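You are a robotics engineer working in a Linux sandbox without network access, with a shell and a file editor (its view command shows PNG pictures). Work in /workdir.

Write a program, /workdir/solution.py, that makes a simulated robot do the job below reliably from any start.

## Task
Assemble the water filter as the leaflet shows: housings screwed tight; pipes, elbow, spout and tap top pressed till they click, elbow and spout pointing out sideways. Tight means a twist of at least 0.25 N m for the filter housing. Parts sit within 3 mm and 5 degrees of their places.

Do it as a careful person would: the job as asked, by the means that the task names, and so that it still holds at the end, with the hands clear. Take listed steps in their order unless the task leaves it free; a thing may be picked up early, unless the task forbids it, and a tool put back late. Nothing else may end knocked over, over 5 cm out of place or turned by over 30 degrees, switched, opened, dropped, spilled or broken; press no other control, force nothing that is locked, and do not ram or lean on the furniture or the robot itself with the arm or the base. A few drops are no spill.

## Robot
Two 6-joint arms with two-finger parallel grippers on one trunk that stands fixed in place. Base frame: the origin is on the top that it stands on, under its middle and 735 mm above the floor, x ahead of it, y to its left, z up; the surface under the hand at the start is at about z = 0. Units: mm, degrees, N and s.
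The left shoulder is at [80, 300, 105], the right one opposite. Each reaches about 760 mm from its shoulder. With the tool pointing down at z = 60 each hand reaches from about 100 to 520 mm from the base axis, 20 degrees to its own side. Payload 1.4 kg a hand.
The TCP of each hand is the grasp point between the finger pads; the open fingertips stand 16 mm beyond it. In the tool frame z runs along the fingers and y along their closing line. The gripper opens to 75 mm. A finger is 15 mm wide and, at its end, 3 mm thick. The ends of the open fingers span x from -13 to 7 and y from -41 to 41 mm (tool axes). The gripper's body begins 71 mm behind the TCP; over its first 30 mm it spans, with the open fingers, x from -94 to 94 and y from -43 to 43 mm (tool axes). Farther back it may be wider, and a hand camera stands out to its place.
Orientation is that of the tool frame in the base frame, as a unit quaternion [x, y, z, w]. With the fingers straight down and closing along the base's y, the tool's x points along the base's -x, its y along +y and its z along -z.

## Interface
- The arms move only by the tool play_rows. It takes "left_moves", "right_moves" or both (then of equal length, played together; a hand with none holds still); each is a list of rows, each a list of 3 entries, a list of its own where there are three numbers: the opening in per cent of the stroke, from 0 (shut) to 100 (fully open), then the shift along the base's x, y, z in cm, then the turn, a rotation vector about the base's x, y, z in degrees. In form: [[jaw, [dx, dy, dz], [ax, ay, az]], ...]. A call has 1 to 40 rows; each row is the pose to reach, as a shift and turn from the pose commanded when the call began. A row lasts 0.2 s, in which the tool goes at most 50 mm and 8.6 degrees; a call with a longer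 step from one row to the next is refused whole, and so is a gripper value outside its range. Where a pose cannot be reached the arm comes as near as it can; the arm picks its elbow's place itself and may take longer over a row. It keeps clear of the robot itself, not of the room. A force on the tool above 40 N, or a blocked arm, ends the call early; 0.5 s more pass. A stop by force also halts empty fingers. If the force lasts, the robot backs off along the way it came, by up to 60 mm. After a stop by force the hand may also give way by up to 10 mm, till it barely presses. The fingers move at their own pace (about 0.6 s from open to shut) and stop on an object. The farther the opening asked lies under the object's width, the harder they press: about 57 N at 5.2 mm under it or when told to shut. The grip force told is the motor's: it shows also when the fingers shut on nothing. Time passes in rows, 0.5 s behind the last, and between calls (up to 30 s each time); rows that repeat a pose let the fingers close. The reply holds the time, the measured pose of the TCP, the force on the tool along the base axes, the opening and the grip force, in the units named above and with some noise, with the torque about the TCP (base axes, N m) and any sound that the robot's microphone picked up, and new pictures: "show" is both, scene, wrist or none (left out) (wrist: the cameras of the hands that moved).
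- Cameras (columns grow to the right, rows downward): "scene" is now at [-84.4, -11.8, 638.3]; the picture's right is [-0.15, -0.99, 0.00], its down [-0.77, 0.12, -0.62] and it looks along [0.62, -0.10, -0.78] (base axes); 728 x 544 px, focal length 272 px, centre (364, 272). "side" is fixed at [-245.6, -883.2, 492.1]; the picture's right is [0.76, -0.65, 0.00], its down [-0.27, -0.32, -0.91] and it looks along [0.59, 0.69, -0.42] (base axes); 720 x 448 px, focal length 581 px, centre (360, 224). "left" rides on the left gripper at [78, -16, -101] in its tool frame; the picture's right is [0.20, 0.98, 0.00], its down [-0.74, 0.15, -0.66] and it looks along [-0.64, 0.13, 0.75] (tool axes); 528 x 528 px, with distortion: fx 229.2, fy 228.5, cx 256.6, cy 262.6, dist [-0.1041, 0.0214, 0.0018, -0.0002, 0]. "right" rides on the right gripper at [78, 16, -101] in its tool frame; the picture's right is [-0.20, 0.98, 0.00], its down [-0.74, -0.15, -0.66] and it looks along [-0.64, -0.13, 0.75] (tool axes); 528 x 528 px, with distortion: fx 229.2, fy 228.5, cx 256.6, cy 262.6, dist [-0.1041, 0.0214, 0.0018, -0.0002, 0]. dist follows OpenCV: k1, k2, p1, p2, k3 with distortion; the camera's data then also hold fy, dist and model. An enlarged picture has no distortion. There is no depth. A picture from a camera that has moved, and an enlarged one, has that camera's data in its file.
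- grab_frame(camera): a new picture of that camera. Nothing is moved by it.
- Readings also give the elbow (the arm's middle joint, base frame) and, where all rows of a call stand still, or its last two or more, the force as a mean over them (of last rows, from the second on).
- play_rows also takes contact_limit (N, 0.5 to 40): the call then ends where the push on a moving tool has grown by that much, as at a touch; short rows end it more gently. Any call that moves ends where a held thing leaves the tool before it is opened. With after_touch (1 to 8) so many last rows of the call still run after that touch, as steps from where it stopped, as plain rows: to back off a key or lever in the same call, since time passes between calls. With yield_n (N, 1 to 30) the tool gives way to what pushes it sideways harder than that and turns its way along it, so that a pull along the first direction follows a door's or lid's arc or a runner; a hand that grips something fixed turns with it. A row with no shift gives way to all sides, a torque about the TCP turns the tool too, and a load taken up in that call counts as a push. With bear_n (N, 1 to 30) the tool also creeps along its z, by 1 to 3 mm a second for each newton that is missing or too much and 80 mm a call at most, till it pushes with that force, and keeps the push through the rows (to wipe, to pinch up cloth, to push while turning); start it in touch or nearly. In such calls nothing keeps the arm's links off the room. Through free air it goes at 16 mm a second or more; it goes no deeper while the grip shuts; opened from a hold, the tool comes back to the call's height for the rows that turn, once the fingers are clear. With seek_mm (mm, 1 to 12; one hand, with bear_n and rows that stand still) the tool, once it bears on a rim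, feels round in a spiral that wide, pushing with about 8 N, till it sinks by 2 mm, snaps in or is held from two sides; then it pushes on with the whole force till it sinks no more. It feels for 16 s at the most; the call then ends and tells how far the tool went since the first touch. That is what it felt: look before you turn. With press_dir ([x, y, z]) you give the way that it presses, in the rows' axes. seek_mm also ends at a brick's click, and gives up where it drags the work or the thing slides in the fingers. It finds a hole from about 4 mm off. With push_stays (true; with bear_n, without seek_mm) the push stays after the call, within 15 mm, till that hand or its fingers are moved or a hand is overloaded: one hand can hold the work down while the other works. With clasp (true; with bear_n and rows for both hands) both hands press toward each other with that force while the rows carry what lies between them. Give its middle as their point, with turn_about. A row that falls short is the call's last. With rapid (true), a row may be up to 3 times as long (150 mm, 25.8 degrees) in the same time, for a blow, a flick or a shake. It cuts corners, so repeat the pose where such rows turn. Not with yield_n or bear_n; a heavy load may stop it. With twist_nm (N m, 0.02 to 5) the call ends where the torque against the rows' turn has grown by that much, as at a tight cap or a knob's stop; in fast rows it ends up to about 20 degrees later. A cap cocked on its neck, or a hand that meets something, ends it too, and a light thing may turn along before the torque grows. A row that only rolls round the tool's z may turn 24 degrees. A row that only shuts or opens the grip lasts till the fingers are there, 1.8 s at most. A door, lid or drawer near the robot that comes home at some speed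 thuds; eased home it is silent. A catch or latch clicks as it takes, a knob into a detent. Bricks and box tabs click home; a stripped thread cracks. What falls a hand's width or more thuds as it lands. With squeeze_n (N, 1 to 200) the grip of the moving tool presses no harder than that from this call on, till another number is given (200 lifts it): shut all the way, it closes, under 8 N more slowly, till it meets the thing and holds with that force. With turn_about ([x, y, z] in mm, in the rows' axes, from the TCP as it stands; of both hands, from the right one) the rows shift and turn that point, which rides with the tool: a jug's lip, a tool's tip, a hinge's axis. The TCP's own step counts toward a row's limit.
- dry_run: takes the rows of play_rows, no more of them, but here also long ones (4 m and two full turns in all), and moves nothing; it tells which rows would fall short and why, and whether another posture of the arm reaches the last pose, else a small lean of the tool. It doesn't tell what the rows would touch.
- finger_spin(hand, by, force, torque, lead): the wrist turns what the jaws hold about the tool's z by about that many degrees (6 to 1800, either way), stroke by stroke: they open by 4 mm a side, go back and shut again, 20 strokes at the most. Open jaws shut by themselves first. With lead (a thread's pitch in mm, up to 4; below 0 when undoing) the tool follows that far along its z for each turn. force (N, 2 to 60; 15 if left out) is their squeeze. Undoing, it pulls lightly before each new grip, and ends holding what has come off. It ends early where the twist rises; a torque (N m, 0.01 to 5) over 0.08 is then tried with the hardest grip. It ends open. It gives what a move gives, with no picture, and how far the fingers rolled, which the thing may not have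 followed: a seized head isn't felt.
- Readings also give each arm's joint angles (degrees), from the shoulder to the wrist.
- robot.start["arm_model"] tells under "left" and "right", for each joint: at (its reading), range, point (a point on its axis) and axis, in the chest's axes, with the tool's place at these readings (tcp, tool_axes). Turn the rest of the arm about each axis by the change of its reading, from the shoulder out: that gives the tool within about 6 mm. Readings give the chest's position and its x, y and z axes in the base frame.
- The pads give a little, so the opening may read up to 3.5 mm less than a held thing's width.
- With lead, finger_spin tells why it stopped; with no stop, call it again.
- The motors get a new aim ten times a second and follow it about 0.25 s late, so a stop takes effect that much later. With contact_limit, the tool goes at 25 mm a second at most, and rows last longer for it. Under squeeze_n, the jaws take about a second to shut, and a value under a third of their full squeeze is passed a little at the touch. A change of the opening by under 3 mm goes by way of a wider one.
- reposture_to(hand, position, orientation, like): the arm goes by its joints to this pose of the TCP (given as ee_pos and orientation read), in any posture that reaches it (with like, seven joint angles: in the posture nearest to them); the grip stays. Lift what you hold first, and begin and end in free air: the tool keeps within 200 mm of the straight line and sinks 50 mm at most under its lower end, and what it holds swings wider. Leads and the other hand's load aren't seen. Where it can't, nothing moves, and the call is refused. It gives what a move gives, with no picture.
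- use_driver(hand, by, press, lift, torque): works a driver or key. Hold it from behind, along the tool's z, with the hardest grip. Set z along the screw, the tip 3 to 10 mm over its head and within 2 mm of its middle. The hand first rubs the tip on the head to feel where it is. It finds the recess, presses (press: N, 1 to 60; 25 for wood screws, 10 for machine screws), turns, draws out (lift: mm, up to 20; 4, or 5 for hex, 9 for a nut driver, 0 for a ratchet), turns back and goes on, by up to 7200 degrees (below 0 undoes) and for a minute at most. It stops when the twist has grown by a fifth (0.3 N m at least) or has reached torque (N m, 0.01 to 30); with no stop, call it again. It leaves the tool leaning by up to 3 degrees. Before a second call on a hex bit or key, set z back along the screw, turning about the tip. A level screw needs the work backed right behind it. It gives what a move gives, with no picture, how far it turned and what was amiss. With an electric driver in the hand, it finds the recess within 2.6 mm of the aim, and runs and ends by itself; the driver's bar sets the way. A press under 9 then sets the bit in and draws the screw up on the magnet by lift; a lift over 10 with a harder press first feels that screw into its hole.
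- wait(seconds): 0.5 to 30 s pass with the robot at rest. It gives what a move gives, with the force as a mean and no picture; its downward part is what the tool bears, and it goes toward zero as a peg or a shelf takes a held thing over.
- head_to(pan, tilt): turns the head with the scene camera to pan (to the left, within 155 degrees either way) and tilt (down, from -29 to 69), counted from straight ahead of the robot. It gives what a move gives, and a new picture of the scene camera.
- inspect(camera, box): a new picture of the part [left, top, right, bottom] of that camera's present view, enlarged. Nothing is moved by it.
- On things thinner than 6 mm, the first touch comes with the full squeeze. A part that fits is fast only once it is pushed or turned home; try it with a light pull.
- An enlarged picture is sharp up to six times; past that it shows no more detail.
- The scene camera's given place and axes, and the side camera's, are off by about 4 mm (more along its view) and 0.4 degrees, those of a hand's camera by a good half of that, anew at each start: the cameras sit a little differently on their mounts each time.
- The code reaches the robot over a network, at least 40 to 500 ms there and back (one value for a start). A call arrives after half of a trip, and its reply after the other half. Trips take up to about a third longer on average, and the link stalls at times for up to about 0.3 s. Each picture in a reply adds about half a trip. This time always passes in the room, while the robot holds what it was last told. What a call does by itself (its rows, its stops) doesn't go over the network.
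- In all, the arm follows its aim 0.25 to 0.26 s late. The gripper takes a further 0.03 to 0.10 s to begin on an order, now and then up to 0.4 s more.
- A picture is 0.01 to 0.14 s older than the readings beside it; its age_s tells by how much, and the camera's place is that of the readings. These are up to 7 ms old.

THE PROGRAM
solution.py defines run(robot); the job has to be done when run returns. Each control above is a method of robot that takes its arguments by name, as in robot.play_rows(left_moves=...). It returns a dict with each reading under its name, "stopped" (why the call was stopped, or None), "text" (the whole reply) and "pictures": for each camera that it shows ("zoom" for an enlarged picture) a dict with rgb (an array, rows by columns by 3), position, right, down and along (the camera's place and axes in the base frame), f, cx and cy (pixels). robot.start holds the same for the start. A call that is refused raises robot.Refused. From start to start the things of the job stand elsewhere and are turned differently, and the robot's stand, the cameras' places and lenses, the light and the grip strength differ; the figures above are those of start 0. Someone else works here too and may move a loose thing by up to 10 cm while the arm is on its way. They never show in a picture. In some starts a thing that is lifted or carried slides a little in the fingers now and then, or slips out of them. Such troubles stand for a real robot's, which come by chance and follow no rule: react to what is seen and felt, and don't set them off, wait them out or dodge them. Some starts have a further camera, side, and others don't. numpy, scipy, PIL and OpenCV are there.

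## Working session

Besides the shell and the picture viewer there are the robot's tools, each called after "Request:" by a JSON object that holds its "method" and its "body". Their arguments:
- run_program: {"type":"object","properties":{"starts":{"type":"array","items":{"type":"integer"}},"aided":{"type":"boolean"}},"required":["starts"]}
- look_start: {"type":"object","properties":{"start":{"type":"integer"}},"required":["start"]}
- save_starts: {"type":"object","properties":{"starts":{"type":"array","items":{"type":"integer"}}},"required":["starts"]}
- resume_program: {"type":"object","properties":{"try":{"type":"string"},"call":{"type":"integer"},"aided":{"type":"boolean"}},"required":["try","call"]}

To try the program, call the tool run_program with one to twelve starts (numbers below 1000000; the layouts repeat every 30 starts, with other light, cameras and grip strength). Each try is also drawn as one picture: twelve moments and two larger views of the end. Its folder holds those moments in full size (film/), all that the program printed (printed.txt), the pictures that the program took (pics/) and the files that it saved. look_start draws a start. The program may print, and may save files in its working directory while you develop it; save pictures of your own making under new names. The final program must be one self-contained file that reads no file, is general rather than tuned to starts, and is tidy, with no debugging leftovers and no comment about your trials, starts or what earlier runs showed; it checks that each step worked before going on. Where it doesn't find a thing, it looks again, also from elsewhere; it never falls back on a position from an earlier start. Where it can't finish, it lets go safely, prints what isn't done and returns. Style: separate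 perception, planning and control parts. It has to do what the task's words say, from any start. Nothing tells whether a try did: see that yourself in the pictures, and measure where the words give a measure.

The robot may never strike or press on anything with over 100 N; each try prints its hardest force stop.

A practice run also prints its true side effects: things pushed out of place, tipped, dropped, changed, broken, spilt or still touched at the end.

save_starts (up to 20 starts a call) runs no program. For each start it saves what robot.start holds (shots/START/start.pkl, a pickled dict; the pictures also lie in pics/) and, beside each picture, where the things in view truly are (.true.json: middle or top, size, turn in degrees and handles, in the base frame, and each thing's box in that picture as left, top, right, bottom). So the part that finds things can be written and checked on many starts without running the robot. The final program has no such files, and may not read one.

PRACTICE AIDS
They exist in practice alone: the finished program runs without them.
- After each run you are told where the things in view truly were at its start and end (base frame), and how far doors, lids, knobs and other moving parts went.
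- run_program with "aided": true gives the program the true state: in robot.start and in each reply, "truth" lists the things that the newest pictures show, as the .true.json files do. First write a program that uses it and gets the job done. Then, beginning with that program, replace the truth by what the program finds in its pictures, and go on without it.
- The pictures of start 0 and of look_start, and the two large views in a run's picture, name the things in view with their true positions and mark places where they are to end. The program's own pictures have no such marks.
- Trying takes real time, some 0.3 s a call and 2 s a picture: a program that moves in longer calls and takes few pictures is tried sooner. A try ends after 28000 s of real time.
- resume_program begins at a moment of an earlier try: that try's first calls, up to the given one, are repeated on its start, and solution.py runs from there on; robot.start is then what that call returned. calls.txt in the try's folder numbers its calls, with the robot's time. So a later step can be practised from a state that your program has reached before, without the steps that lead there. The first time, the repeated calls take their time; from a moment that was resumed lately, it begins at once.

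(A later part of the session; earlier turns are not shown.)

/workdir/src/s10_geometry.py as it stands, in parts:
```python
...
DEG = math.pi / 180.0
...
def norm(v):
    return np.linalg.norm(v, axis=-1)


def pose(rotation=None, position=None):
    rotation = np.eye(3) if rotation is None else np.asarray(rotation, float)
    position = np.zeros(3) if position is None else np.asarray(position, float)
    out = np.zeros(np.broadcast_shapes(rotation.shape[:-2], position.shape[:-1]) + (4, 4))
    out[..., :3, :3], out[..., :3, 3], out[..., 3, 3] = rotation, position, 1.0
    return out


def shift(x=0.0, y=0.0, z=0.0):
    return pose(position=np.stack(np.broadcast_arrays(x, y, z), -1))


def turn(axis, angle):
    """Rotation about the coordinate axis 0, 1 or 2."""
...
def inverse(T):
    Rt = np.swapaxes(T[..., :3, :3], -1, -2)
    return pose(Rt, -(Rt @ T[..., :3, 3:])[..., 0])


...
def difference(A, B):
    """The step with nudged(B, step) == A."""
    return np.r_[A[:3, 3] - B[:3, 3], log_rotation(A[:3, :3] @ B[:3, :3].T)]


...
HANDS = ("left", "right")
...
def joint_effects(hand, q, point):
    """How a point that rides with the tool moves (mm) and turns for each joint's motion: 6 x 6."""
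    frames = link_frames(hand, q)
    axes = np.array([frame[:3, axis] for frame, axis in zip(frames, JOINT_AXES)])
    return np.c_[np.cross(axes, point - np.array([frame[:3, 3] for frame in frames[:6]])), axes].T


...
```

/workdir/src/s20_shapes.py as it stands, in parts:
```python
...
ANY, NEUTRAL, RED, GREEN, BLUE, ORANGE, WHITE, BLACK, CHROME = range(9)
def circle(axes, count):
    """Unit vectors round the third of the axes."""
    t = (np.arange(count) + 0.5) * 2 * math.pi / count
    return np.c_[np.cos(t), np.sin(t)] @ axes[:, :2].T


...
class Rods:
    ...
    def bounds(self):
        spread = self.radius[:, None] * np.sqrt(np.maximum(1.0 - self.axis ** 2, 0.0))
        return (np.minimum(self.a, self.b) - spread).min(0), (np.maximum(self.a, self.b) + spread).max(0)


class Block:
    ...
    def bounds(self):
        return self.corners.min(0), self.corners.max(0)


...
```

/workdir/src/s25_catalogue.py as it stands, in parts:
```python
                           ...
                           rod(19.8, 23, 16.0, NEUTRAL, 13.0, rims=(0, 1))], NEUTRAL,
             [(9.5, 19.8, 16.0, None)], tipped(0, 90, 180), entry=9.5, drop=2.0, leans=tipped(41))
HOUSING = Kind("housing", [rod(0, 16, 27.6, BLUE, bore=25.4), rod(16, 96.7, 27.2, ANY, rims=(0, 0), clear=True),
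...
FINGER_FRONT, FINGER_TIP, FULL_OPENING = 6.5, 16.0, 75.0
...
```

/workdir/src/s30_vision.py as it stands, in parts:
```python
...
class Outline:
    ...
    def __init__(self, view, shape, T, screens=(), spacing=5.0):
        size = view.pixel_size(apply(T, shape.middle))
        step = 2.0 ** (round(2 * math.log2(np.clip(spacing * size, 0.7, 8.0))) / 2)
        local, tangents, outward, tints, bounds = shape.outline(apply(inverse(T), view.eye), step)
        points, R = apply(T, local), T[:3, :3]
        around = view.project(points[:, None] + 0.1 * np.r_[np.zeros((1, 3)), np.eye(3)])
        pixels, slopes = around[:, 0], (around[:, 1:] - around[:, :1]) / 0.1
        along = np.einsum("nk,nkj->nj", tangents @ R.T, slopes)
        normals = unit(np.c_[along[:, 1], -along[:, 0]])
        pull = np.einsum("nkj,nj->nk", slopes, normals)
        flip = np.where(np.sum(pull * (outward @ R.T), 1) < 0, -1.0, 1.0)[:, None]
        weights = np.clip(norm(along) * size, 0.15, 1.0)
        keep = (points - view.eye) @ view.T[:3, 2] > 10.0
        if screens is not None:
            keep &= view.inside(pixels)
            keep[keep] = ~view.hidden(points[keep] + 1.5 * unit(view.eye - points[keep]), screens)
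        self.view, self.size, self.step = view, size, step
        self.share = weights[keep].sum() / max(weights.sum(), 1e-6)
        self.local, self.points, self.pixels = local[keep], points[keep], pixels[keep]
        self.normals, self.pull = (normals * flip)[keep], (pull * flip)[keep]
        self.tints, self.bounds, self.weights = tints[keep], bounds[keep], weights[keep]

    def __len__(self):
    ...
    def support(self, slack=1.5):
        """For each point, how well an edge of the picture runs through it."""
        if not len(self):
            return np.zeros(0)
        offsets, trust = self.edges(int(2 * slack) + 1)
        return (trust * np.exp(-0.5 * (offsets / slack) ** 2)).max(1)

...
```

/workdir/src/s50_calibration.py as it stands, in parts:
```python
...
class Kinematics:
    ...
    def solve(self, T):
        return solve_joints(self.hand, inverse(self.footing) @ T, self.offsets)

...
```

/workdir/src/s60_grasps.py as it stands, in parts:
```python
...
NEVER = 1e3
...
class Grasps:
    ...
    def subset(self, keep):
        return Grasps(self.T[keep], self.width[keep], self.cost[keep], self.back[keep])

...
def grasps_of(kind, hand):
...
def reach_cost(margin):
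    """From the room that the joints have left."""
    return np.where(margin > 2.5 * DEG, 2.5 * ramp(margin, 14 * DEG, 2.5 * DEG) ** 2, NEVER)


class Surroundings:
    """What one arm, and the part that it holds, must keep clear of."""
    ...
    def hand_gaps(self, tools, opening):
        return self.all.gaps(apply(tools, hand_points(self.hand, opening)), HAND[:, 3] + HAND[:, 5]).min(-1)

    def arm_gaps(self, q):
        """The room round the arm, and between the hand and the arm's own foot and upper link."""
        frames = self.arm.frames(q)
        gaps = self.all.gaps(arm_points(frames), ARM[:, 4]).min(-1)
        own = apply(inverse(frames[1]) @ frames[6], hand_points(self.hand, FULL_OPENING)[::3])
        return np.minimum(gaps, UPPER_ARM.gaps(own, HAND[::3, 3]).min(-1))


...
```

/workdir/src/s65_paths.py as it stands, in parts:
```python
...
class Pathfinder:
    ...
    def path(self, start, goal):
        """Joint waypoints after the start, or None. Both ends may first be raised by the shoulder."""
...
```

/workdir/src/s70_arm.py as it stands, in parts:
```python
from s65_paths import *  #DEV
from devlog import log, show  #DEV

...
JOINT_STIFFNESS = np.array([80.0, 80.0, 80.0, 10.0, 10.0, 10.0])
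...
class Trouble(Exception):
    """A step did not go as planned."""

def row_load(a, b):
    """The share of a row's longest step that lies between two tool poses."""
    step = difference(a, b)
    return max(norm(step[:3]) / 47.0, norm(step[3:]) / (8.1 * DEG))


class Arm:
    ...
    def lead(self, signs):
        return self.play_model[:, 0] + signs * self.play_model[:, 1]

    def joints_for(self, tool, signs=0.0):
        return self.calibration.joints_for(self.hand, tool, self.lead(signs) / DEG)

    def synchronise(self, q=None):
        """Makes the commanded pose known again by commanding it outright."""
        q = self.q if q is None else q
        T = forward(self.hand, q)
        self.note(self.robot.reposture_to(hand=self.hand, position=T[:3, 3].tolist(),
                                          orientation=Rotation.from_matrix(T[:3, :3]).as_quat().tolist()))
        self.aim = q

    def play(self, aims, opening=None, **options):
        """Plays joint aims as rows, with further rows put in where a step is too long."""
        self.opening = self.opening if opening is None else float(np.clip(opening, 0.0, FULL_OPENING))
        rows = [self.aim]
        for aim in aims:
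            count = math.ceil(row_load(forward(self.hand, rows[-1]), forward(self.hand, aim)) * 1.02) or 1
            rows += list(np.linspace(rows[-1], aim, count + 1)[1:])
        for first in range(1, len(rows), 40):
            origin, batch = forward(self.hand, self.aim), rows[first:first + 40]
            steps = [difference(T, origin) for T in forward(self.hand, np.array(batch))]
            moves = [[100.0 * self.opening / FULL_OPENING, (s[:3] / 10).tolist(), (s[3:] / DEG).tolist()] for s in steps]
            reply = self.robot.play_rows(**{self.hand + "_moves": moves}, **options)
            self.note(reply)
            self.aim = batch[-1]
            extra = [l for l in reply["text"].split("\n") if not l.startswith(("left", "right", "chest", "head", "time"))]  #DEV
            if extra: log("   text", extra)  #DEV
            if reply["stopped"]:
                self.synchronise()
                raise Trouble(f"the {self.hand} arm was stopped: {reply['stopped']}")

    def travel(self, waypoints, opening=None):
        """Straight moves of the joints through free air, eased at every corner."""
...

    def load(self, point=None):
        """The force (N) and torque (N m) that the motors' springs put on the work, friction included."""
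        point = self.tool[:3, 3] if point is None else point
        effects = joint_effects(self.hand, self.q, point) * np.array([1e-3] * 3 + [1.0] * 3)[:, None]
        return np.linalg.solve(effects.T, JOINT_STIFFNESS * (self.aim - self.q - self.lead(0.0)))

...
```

```bash
cd /workdir && cat runs/009_start9/log.txt | cut -c1-170 | tail -130; cat mont.py | head -30
```

```text
   pic 14 sight 0.72 chi 0
   sight 0.72 chi 0.46 [0.36 -0.06 -0.06] [0.01 0.14 -0.03]
calibrated right [0.47 0.60 0.06 -2.08 0.92 -2.34] [-1.59 5.58 0.10 -0.30 -1.14 0.04] [-2.48 0.18 0.64 0.05 0.12 -0.14] [0.70 0.84 1.44]
  leg right 5.21 final tilt 0.13 to 1.18 w 59.00 t 92.00
   pic 15 sight 0.75 chi 0
   sight 0.75 chi 0.02 [-0.12 0.08 0.05] [-0.30 0.65 -0.00]
   part moved [1.75 0.77 2.37] 0.22
   glide [-0.92 0.25 -1.53] [0.03 0.36 -0.20] dq [-0.00 0.26 0.15 0.07 0.02 -0.18]
   glide [-0.33 -0.94 0.23] [0.01 -0.22 0.01] dq [0.17 -0.28 0.20 0.13 0.01 0.21]
   gripped 57.50 expected 59.00 moved [-0.74 -0.84 -0.63]
   pic 16 held 0.68
   held 0.68 [-0.07 -1.80 -0.06] [1.64 -1.49 -0.00]
   pic 17 sight 0.69 chi 10
   sight 0.69 chi 10.37 [3.22 1.50 0.20] [-0.69 0.01 0.05]
  at [-3.07 -3.41 28.1]
   glide [-1.93 0.41 1.20] [0.40 -0.08 0.12] dq [-0.24 -0.40 0.29 0.28 -0.01 -0.17]
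   pic 18 held 0.67
   held 0.67 [0.19 -0.28 0.10] [0.26 0.87 0.01]
   pic 19 sight 0.69 chi 4
   sight 0.69 chi 4.06 [0.69 0.05 -0.26] [-0.05 0.01 -0.09]
  at [-2.20 -0.27 22.3]
   glide [0.92 -0.25 -1.34] [-0.42 0.27 0.03] dq [0.17 0.43 -0.32 -0.34 0.18 0.23]
  peck [0.83 -0.09 18.0]
   glide [0.75 0.52 -1.59] [0.00 0.09 -0.09] dq [0.10 0.19 0.05 0.24 0.08 0.04]
  peck [0.45 0.75 17.8]
   glide [-0.07 -0.89 -1.56] [-0.30 -0.02 -0.26] dq [-0.00 0.14 0.18 0.04 -0.07 -0.23]
  peck [0.17 -0.93 17.8]
   glide [1.32 -0.32 -0.23] [-0.16 0.03 -0.13] dq [0.16 0.15 -0.16 -0.16 -0.00 0.07]
  peck [1.31 0.08 19.1]
  entered [1.01 -0.34 12.5] of 16.90 [-0.23 -4.80 -4.76]
  down [0.69 0.11 -0.05] [0.36 -0.71 -3.89]
   pic 20 sight 0.71 chi 6
   sight 0.71 chi 5.53 [-0.19 -1.06 0.24] [-0.21 0.02 -0.12]
   pic 21 fitted
  fitted [0.40 -0.36 -1.62] 4.64
STEP white sediment cartridge t 5.70 145.90 cpu 21.15
  leg right 1.40 final tilt 30.49 to 29.86 w 36.00 t 145.90
   pic 22 sight 0.70 chi 0
   sight 0.70 chi 0.00 [-0.02 -0.02 0.02] [0.02 -0.01 0.03]
   part moved [1.08 1.74 -0.33] 0.76
   glide [-1.97 -0.33 1.31] [-0.08 -0.19 0.24] dq [0.22 -0.26 0.09 -0.19 0.20 -0.07]
   glide [0.50 -0.30 1.20] [0.18 -0.25 -0.01] dq [-0.01 -0.26 0.21 0.19 0.14 -0.07]
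   gripped 34.50 expected 36.00 moved [0.36 0.06 1.03]
   pic 23 held 0.37
   held 0.37 [0.71 -0.44 0.32] [-0.27 0.58 0.16]
   pic 24 sight 0.72 chi 2
   sight 0.72 chi 2.18 [-0.14 1.55 -0.19] [0.29 0.01 0.03]
  at [0.66 -4.85 32.8]
   glide [-0.85 -0.52 0.65] [-0.03 0.26 0.21] dq [-0.03 0.06 -0.11 -0.30 0.34 0.09]
   pic 25 held 0.37
   held 0.37 [-0.74 -0.35 -0.10] [0.30 -0.46 -0.23]
   pic 26 sight 0.70 chi 1
   sight 0.70 chi 1.49 [0.33 0.32 0.10] [0.14 -0.01 -0.05]
  at [-0.74 -0.12 29.0]
   glide [-0.14 1.18 -1.48] [-0.49 0.03 0.22] dq [0.10 -0.62 -0.49 -0.33 -0.05 0.13]
  peck [-0.41 0.52 25.1]
   glide [0.07 -0.36 -0.43] [-0.22 -0.09 -0.25] dq [0.07 -0.07 -0.05 -0.13 -0.30 -0.19]
  peck [0.37 -0.54 26.1]
   glide [-0.17 0.11 -1.92] [-0.15 0.10 -0.03] dq [0.02 -0.16 0.21 0.21 0.01 -0.06]
  peck [-0.28 -0.15 24.7]
  entered [-0.28 -0.09 19.9] of 24.10 [-3.77 -7.06 -4.38]
  down [-1.14 1.57 -0.14] [0.05 0.67 -4.16]
   pic 27 sight 0.69 chi 1
   sight 0.69 chi 0.70 [0.13 -0.41 -0.31] [-0.02 -0.01 -0.05]
   pic 28 fitted
  fitted [-0.19 -1.50 0.25] 0.22
STEP top guide t 5.70 188.30 cpu 22.60
  leg right 4.28 final tilt 37.04 to 38.03 w 32.00 t 188.30
   pic 29 sight 0.60 chi 0
   sight 0.60 chi 0.01 [-0.02 -0.00 -0.06] [-0.29 0.04 0.46]
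   part moved [0.88 1.30 -0.19] 0.73
   glide [1.08 2.92 7.76] [1.36 -0.43 -0.02] dq [-0.02 -0.79 -0.36 0.96 0.00 0.03]
   glide [0.28 2.76 0.37] [0.10 -0.23 -0.19] dq [0.12 0.62 1.19 -0.37 0.36 0.14]
   gripped 30.10 expected 32.00 moved [1.46 4.70 0.37]
   pic 30 held 0.62
   held 0.62 [-3.08 -0.98 2.18] [0.11 -0.44 -0.33]
   pic 31 sight 0.74 chi 2
   sight 0.74 chi 2.46 [0.48 -0.13 0.80] [0.08 0.01 0.10]
  at [3.15 2.99 16.9]
   glide [-0.13 -0.98 -0.92] [-1.01 0.13 0.17] dq [-0.01 -0.56 -0.75 -1.10 -0.06 -0.19]
   pic 32 held 0.53
   held 0.53 [-0.01 -0.04 0.17] [-0.13 0.07 0.10]
   pic 33 sight 0.72 chi 2
   sight 0.72 chi 2.38 [-0.18 0.38 -0.20] [0.08 0.11 0.09]
  at [0.37 -1.36 12.3]
   glide [-0.65 -1.73 -1.87] [-0.91 0.23 0.18] dq [-0.00 -0.33 -0.28 -0.82 -0.16 -0.12]
  peck [-0.13 -2.22 10.0]
   glide [-0.38 -0.18 0.29] [-0.08 0.07 -0.03] dq [0.03 -0.04 -0.16 -0.23 -0.00 0.08]
  peck [-0.32 -0.33 12.3]
  entered [0.23 1.17 5.77] of 9.50 [-2.21 -7.55 -5.11]
  down [0.04 4.70 4.49] [-1.89 -6.59 -5.73]
   pic 34 held 0.67
   held 0.67 [-0.36 -0.01 0.13] [0.05 -0.31 -0.06]
   pic 35 sight 0.73 chi 1
   sight 0.73 chi 1.26 [-0.12 0.32 0.27] [0.09 0.06 0.06]
  at [-0.69 2.35 16.1]
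   glide [-0.62 1.06 -3.86] [-0.35 -0.06 -0.31] dq [0.24 0.45 0.28 0.33 -0.44 0.39]
  peck [-0.89 0.66 8.12]
   glide [-1.35 -0.03 -1.51] [-0.12 0.45 -0.16] dq [0.06 0.12 0.08 -0.09 0.20 0.38]
  peck [-1.44 -0.55 10.5]
   glide [-0.89 0.70 -0.67] [-0.03 -0.01 0.28] dq [0.12 0.09 0.06 0.15 0.06 -0.10]
  peck [-1.10 0.40 11.3]
   glide [0.94 -0.21 0.33] [0.03 -0.07 0.08] dq [-0.14 -0.06 0.02 0.06 0.09 -0.22]
  peck [0.98 0.11 12.3]
  entered [-0.51 0.93 4.45] of 9.50 [-1.89 -1.95 -5.44]
  down [-0.22 3.55 4.59] [-2.01 -5.47 -6.27]
   pic 36 held 0.67
   held 0.67 [-0.20 0.04 0.19] [0.07 -0.19 -0.07]
   pic 37 sight 0.69 chi 4
   sight 0.69 chi 3.92 [-0.51 0.47 -0.23] [0.04 0.09 0.06]
  at [0.27 1.62 20.6]
   glide [-0.27 0.43 -0.61] [-0.02 0.02 -0.03] dq [0.05 0.10 0.03 0.08 -0.04 0.08]
  peck [-0.40 0.31 11.4]
   glide [0.95 -0.35 0.19] [0.06 -0.06 -0.18] dq [-0.11 -0.07 0.07 0.06 -0.06 0.01]
  peck [1.06 -0.02 12.2]
   glide [0.80 0.17 0.10] [-0.26 0.20 -0.13] dq [-0.16 0.31 -0.46 -0.42 0.15 0.02]
  peck [0.69 0.27 12.0]
   glide [-0.73 0.10 -0.67] [0.13 -0.02 -0.03] dq [0.12 -0.11 0.30 0.28 -0.10 0.14]
  peck [-0.75 -0.07 11.4]
  entered [-1.22 1.05 6.05] of 9.50 [-1.04 -2.64 -6.88]
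  down [0.35 5.60 4.61] [-2.27 -6.26 -10.3]
   pic 38 held 0.66
   held 0.66 [0.19 0.31 0.60] [-0.03 -0.04 0.01]
   pic 39 sight 0.75 chi 3
   sight 0.75 chi 3.24 [0.27 -0.45 0.06] [-0.03 0.00 -0.01]
  at [-0.04 0.78 19.1]
   glide [-0.13 -0.12 1.98] [0.11 -0.07 -0.05] dq [0.04 -0.09 -0.31 -0.29 -0.09 0.05]
  peck [-0.02 -0.09 14.0]
  entered [-0.94 2.85 7.06] of 9.50 [-0.75 -2.02 -6.02]
 TROUBLE the top guide does not go in
import sys
from PIL import Image, ImageDraw
out,cols,w=sys.argv[1],int(sys.argv[2]),int(sys.argv[3]); fs=sys.argv[4:]
ims=[Image.open(f).convert('RGB') for f in fs]
ims=[i.resize((w,int(i.height*w/i.width)),Image.LANCZOS) for i in ims]
h=max(i.height for i in ims); rows=(len(ims)+cols-1)//cols
M=Image.new('RGB',(cols*w,rows*h))
for k,i in enumerate(ims):
    ImageDraw.Draw(i).text((3,3),fs[k].split('/')[-1][:-4],fill=(255,255,0)); M.paste(i,((k%cols)*w,(k//cols)*h))
M.save(out)
```

```bash
cd /workdir && python3 mont.py v/m.png 3 560 runs/009_start9/dbg/0{21,28,29,32,33,38}.jpg
```

```text
(no output)
```

View /workdir/v/m.png

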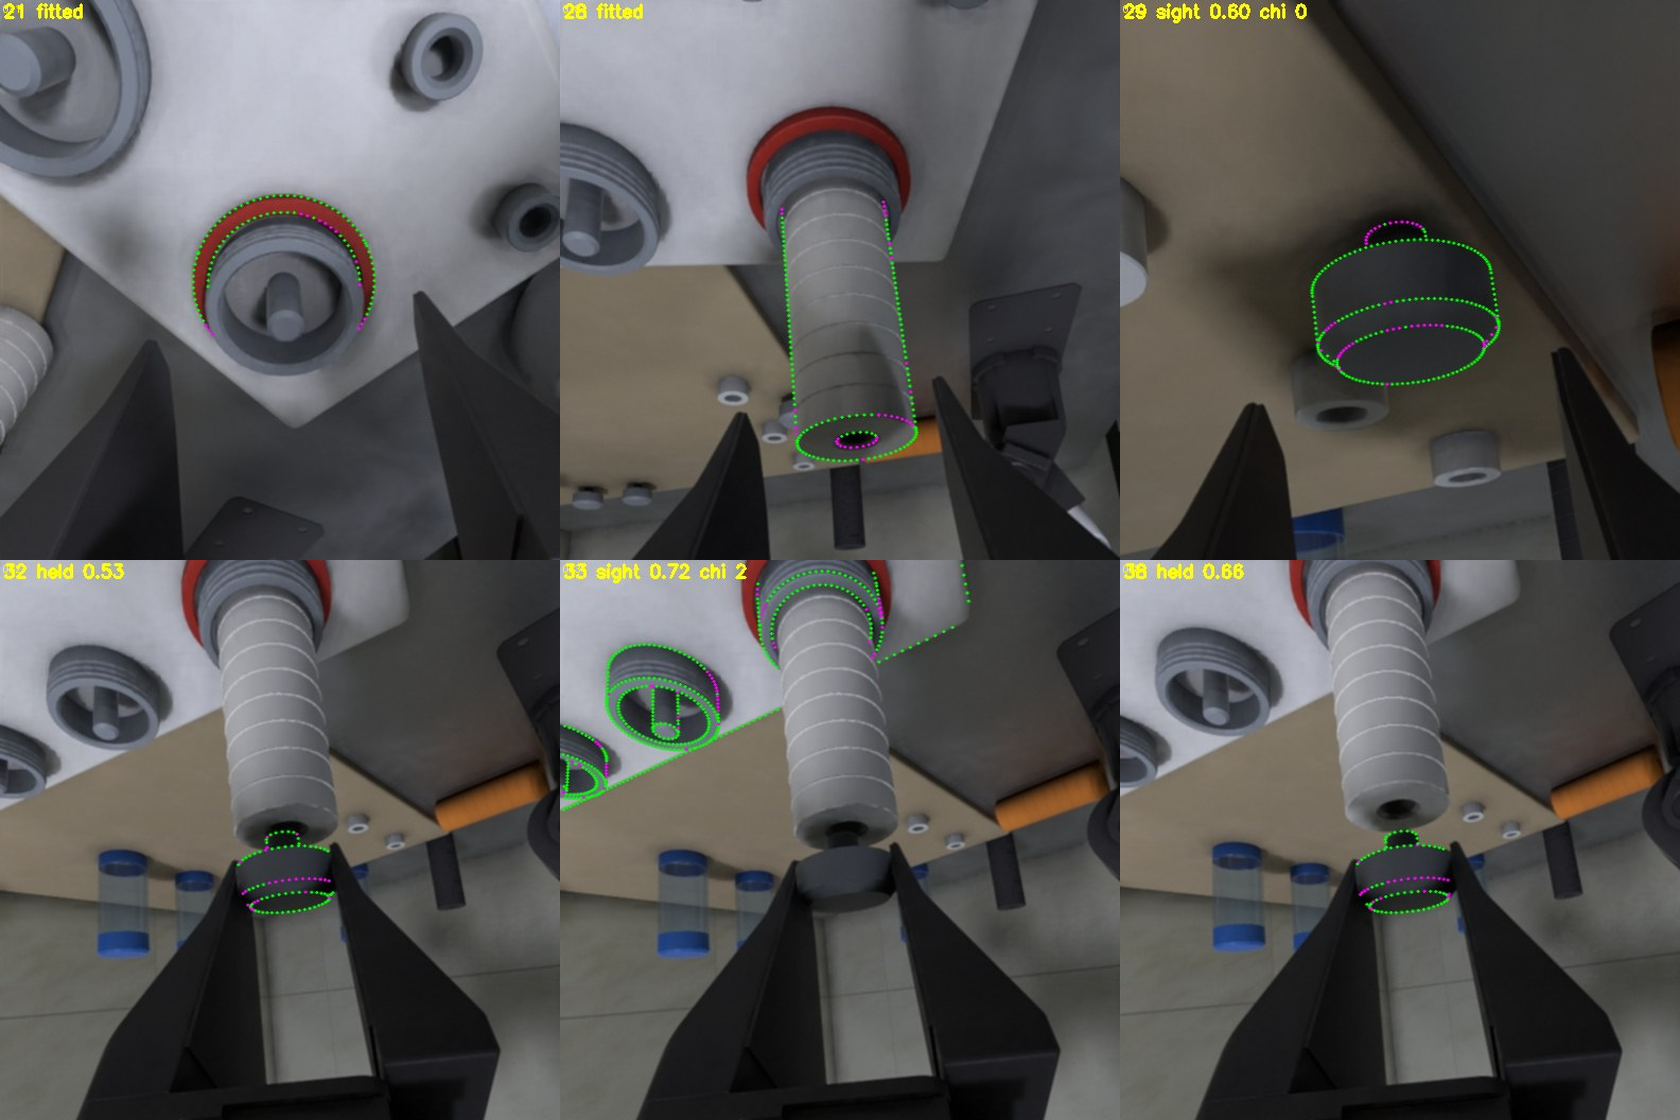

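```bash
cd /workdir && python3 mont.py v/m.png 3 520 runs/009_start9/dbg/0{16,18,22,23,25,30}.jpg; head -5 runs/009_start9/calls.txt | cut -c1-200; tail -3 runs/009_start9/calls.txt | cut -c1-200; cat build.py; grep survey runs/009_start9/log.txt | tail -1
```

```text
1 4.3 s play_rows
2 5.7 s reposture_to
3 11.1 s play_rows
4 12.4 s reposture_to
5 14.1 s head_to
102 262.7 s play_rows
103 264.7 s play_rows
104 266.2 s play_rows
"""python3 build.py dev|final : writes solution.py"""
import sys,glob,re
dev=sys.argv[1]=='dev'; out=[]
for f in sorted(glob.glob('/workdir/src/s[0-9]*.py')):
    lines=open(f).read().split('\n')
    lines=[l for l in lines if not re.match(r'from s\d+_\w+ import \*',l)]
    if dev: lines=[("import sys; sys.path.insert(0,'/workdir/src'); "+l) if l.startswith('from devlog') else l for l in lines]
    else: lines=[l for l in lines if not l.rstrip().endswith('#DEV')]
    out.append('\n'.join(lines).strip('\n'))
text='\n\n\n'.join(out)+'\n'
if dev:
    text="import os\nfor _k in ('OMP','OPENBLAS'): os.environ[_k+'_NUM_THREADS']='1'\n"+text+"cv2.setNumThreads(1)\n"
    for extra in sys.argv[2:]: text+='\n'+open(extra).read()
compile(text,'solution.py','exec'); open('/workdir/solution.py','w').write(text); print(len(text.split('\n')),'lines')
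survey [('hous', [531, 281, 73], np.float64(0.56)), ('hous', [514, 169, 74], np.float64(0.56)), ('hous', [395, 484, 61], np.float64(0.51)), ('oran', [155, 378, 18], np.float64(0.81)), ('seal', [274, -305, 22], np.float64(0.88)), ('seal', [274, -220, 22], np.float64(0.87)), ('seal', [274, -390, 22], np.float64(0.88)), ('elbo', [313, -462, 7], np.float64(0.69)), ('link', [393, -326, 30], np.float64(0.66)), ('link', [424, -494, 18], np.float64(0.53)), ('tap ', [457, -440, 23], np.float64(0.67)), ('whit', [232, 148, 63], np.float64(0.87)), ('blac', [249, 484, 50], np.float64(0.92)), ('spou', [689, 343, 44], np.float64(0.57)), ('trim', [236, -458, 13], np.float64(0.65)), ('top ', [479, 414, 23], np.float64(0.79)), ('top ', [537, 404, 23], np.float64(0.79)), ('top ', [236, 269, 23], np.float64(0.74))] missing []
```

View /workdir/v/m.png

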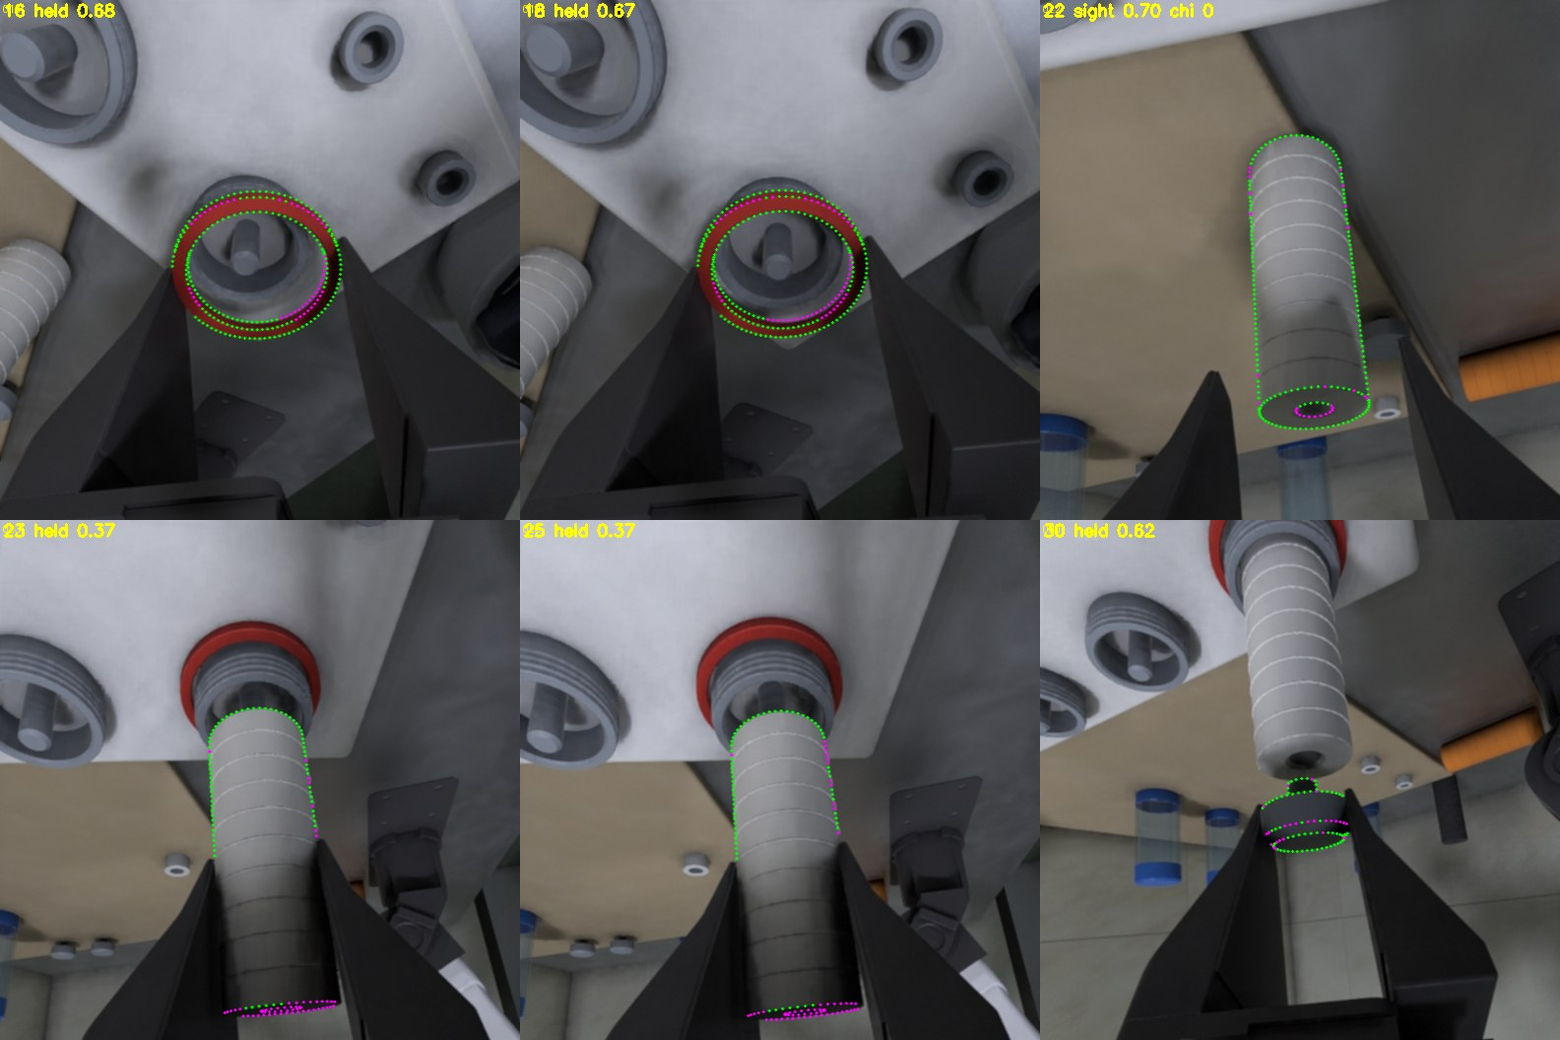

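```bash
cd /workdir && cat > src/devlog.py <<'EOF'
import numpy as np, cv2, time, os, pickle, resource
from PIL import Image
_F=[None,0,None]
def fmt(a):
    if isinstance(a,np.ndarray): return '['+' '.join(f'{v:.2f}' if abs(v)<10 else f'{v:.1f}' for v in a.ravel())+']'
    if isinstance(a,(float,np.floating)): return f'{a:.2f}'
    if isinstance(a,(list,tuple)): return '('+' '.join(fmt(x) for x in a)+')'
    return str(a)
def log(*a):
    if _F[0] is None: _F[0]=open('log.txt','w')
    print(*[fmt(x) for x in a],file=_F[0],flush=True)
def show(name,view,outlines):
    _F[1]+=1
    im=view.rgb.copy()
    for o in outlines:
        k=view.f[0]/o.view.f[0]
        for p,v in zip(o.pixels,o.support()):
            cv2.circle(im,tuple(np.round(((p+.5)*k-.5)*8).astype(int).tolist()),7,(0,255,0) if v>.4 else (255,0,255),-1,cv2.LINE_AA,3)
    cv2.putText(im,f'{_F[1]} {name}',(3,16),0,.55,(255,255,0),2)
    os.makedirs('dbg',exist_ok=True); Image.fromarray(im).save(f'dbg/{_F[1]:03d}.jpg',quality=85)
    return f'#{_F[1]}'
class Tap:
    def __init__(self,robot,calls=0):
        self._r=robot; self.calls=calls; self.start=robot.start; self.Refused=robot.Refused; self.time=0.; self.seen=set(); _F[2]=self
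    def __getattr__(self,name):
        f=getattr(self._r,name)
        def call(**kw):
            self.calls+=1
            r=f(**kw); self.time=r.get('time',self.time)
            new=set(r)-self.seen
            if new and self.seen: log('   KEYS',name,{k:str(r[k])[:80] for k in new})
            self.seen|=new
            if name not in('inspect','grab_frame','head_to'):
                extra=[l for l in r['text'].split('\n') if l.strip() and not l.startswith(('left_','right_','chest','head','time'))]
                if extra or r.get('stopped'): log('   TEXT',self.calls,name,extra,r.get('stopped'))
            return r
        return call
def now():
    t=_F[2]
    return f'[call {t.calls} t {t.time:.0f} cpu {time.process_time():.0f} mem {resource.getrusage(0).ru_maxrss//1024}]' if t else ''
def _named(g):
    out={}
    for k,v in g.items():
        if isinstance(v,type) and v.__module__==g['View'].__module__ or type(v).__name__ in('Kind','Shape','Block','Rods','Obstacles') or k=='PARKED': out[k]=v
    return out
def checkpoint(job,g):
    if _F[2] is None: return
    ids={id(v):k for k,v in _named(g).items()}; ids[id(_F[2])]='robot'
    class P(pickle.Pickler):
        def persistent_id(s,o): return ids.get(id(o),'none' if type(o) is dict and o is getattr(job.eyes.head,'_made',None) else None)
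    os.makedirs('ck',exist_ok=True)
    with open(f'ck/{_F[2].calls}.pkl','wb') as f: P(f).dump(job)
def restore(path,g,robot):
    names=_named(g); names['robot']=robot; names['none']={}
    class U(pickle.Unpickler):
        def persistent_load(s,k): return names[k]
    return U(open(path,'rb')).load()
EOF
python3 - <<'EOF'
import re
def sub(f,a,b,n=1):
    s=open(f).read(); assert s.count(a)>=1,(f,a); open(f,'w').write(s.replace(a,b) if n==0 else s.replace(a,b,n))
sub('src/s30_vision.py',"""        self.tints, self.bounds, self.weights = tints[keep], bounds[keep], weights[keep]
""","""        shaded = (tints == WHITE) & (norm(points - view.eye) < 140.0)
        self.tints, self.bounds, self.weights = np.where(shaded, NEUTRAL, tints)[keep], bounds[keep], weights[keep]
""")
sub('src/s25_catalogue.py','entry=9.5, drop=2.0','entry=9.5, drop=5.0')
sub('src/s70_arm.py','from devlog import log, show  #DEV','from devlog import log, show, now, checkpoint, restore, Tap  #DEV')
sub('src/s70_arm.py','''            extra = [l for l in reply["text"].split("\\n") if not l.startswith(("left", "right", "chest", "head", "time"))]  #DEV
            if extra: log("   text", extra)  #DEV
            if reply["stopped"]:
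                self.synchronise()
                raise Trouble(f"the {self.hand} arm was stopped: {reply['stopped']}")
''','''            self.heard += reply["text"]
            if reply["stopped"]:
                self.synchronise()
                raise Stopped(f"the {self.hand} arm was stopped: {reply['stopped']}")
''')
sub('src/s70_arm.py','''

def row_load''','''

class Stopped(Trouble):
    """The robot ended a move early."""


def row_load''')
s=open('src/s70_arm.py').read()
s=s[:s.index('    def load(self')]+'''    def signs_along(self, travel):
        """Which way each joint's friction works during a motion of the joints; 0 for those that hardly move."""
        return np.clip(travel / (0.12 * np.abs(travel).max() + 1e-9), -1.0, 1.0)

    def load(self, point, signs=0.0):
        """The force (N) and torque (N m) that the motors' springs put on the work at a point."""
        effects = joint_effects(self.hand, self.q, point) * np.array([1e-3] * 3 + [1.0] * 3)[:, None]
        return np.linalg.solve(effects.T, JOINT_STIFFNESS * (self.aim - self.q - self.lead(signs)))

    def strain(self, load, point, q):
        """The lead of the aims that makes the motors put a force and a torque on a point."""
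        return joint_effects(self.hand, q, point).T @ (load * (1e-3, 1e-3, 1e-3, 1.0, 1.0, 1.0)) / JOINT_STIFFNESS

    def bear(self, load, point, step, rows=3):
        """Leans on the work with a force and a torque, and follows it by a small step if it gives way.
        Returns by how much the point shifted and turned."""
        before, travel = self.tool, np.linalg.solve(joint_effects(self.hand, self.q, point), step)
        aim = self.q + travel + self.lead(self.signs_along(travel)) + self.strain(load, point, self.q)
        self.play(np.linspace(self.aim, aim, rows + 1)[1:])
        return difference(self.tool @ inverse(before) @ pose(position=point), pose(position=point))

    def relax(self):
        """Takes the push off the work."""
        calm = self.q + self.lead(0.0)
        self.play([(self.aim + calm) / 2, calm])

    def grip(self, opening, **options):
        self.play([self.aim] * 2, opening, **options)

    def follow(self, tools, load=np.zeros(6), point=np.zeros(3), **options):
        """Moves the tool through true poses, one a row, with the friction of each joint allowed for."""
        line = np.array([self.joints_for(tool) for tool in tools])
        signs = np.array([self.signs_along(step) for step in np.gradient(line, axis=0)])
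        self.signs = np.where(np.abs(signs[-1]) > 0.5, np.sign(signs[-1]), self.signs)
        self.play([q + self.lead(s) + self.strain(load, point, q) for q, s in zip(line, signs)], **options)
        return signs[-1]
'''
open('src/s70_arm.py','w').write(s)

s=open('src/s60_grasps.py').read()
s+='''

class Stroke:
    """The best way to turn a housing clockwise in one grip: the hand, and its poses in the housing's frame."""

    STEP = 7.5 * DEG

    def __init__(self, world, arms, part):
        self.cost, count = NEVER, round(2 * math.pi / self.STEP)
        spins = turn(2, -np.arange(count) * self.STEP)
        for hand in HANDS:
            around, grasps = Surroundings(world, arms, hand, [part]), grasps_of(part.kind, hand)
            grasps = grasps.subset((grasps.T[:, 2, 2] < -0.2) & (grasps.T[:, 2, 3] > 80.0))
            for T, width, back in zip(grasps.T, grasps.width, grasps.back):
                tools = part.T @ spins @ T
                q, margin = around.arm.solve(tools)
                free = margin > 4.0 * DEG
                if free.any():
                    gaps = np.minimum(around.hand_gaps(tools[free], FULL_OPENING), around.arm_gaps(q[free]) - 5.0)
                    free[free] = gaps > 0.5
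                for first, length in runs(free & (np.abs(np.roll(q, -1, 0) - q).max(1) < 3.0 * self.STEP), 22):
                    some = (first + np.arange(length)) % count
                    cost = 40.0 / length + 2.0 * (1.0 + T[2, 2]) + np.mean(reach_cost(margin[some]))
                    ways_out = tools[some[[0, length // 2, -1]]] @ shift(z=-back)
                    if (cost < self.cost and around.arm.solve(ways_out[0])[1] > 0.5 * DEG
                            and around.hand_gaps(ways_out, FULL_OPENING).min() > 0.0):
                        self.hand, self.cost, self.width, self.back = hand, cost, width, back
                        self.T, self.angle = spins[first] @ T, (length - 1) * self.STEP


def runs(mask, longest):
    """The stretches of a cyclic mask, as first index and length, cut to a longest length."""
    twice = np.r_[mask, mask, False]
    lengths = [min(longest, int(twice[first:].argmin())) for first in range(len(mask))]
    return [(first, length) for first, length in enumerate(lengths) if length > 3]
'''
open('src/s60_grasps.py','w').write(s)
EOF
cat > exp/st1.py <<'EOF'
import sys,pickle; sys.path.insert(0,'/workdir/src'); sys.path.insert(0,'/workdir/exp')
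print(open('/workdir/exp/plan1.py').read())
EOF
python3 exp/st1.py
```

```text
from surv import *
from s60_grasps import *
K={k.name:k for k,_ in STEPS}
class A:
    def __init__(s,h): s.hand,s.q=h,PARKED
    def kinematics(s): return Kinematics(s.hand,np.eye(4),np.zeros(6))
def world(s):
    board,B,parts=pickle.load(open(f'/workdir/exp/world{s}.pkl','rb')); W=World(board); W.parts=[Part(K[n],T) for n,T in parts]; W.set_base(B); return W
if __name__=='__main__':
  arms={h:A(h) for h in HANDS}
  for s in map(int,sys.argv[1:]):
    W=world(s); out=[]; t00=time.time()
    for kind,place in STEPS:
        best=None; t0=time.time()
        for p in W.loose(kind):
            leg=Router(W,arms,p,W.base@place).best()
            if leg and (best is None or leg.cost<best[0].cost): best=(leg,p)
            if leg and leg.final: break
        if best is None:
            ps=W.loose(kind); why='none' if not ps else ('take' if not Router(W,arms,ps[0],W.base@place).can_take() else 'route')
            out.append(f'{kind.name[:4]}:X{why}')
            if ps: ps[0].place=place; W.set_base(W.base)
            continue
        leg,p=best; d=''
        for n in range(4):
            tl=lambda T:angle_between((T@leg.T)[:3,2],-EZ)/DEG
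            d+=f"{leg.hand[0].upper()}{leg.cost:.0f}({tl(leg.source):.0f}>{tl(leg.target):.0f})"
            if leg.final: break
            p.T=leg.target
            if not leg.seated:
                R=min((turn(2,y)@r@e for r in kind.rests for y in np.arange(72)*5*DEG for e in kind.twins),key=lambda R:kind.apart(pose(R[:3,:3],p.T[:3,3]),p.T)[1])
                m=p.middle; p.T=lifted(set_on_floor(kind,pose(R[:3,:3])@pose(position=-kind.shape.middle)),np.r_[m[:2],W.floor(m)])
            leg=Router(W,arms,p,W.base@place).best()
            if leg is None: d+='X'; break
        out.append(f'{kind.name[:4]}:{d}'); p.place=place; W.set_base(W.base)
    print(s,f"base {W.base[:2,3].round()} yaw {math.atan2(W.base[1,0],W.base[0,0])/DEG:.0f}",' '.join(out),f'{time.time()-t00:.0f}s',flush=True)
```

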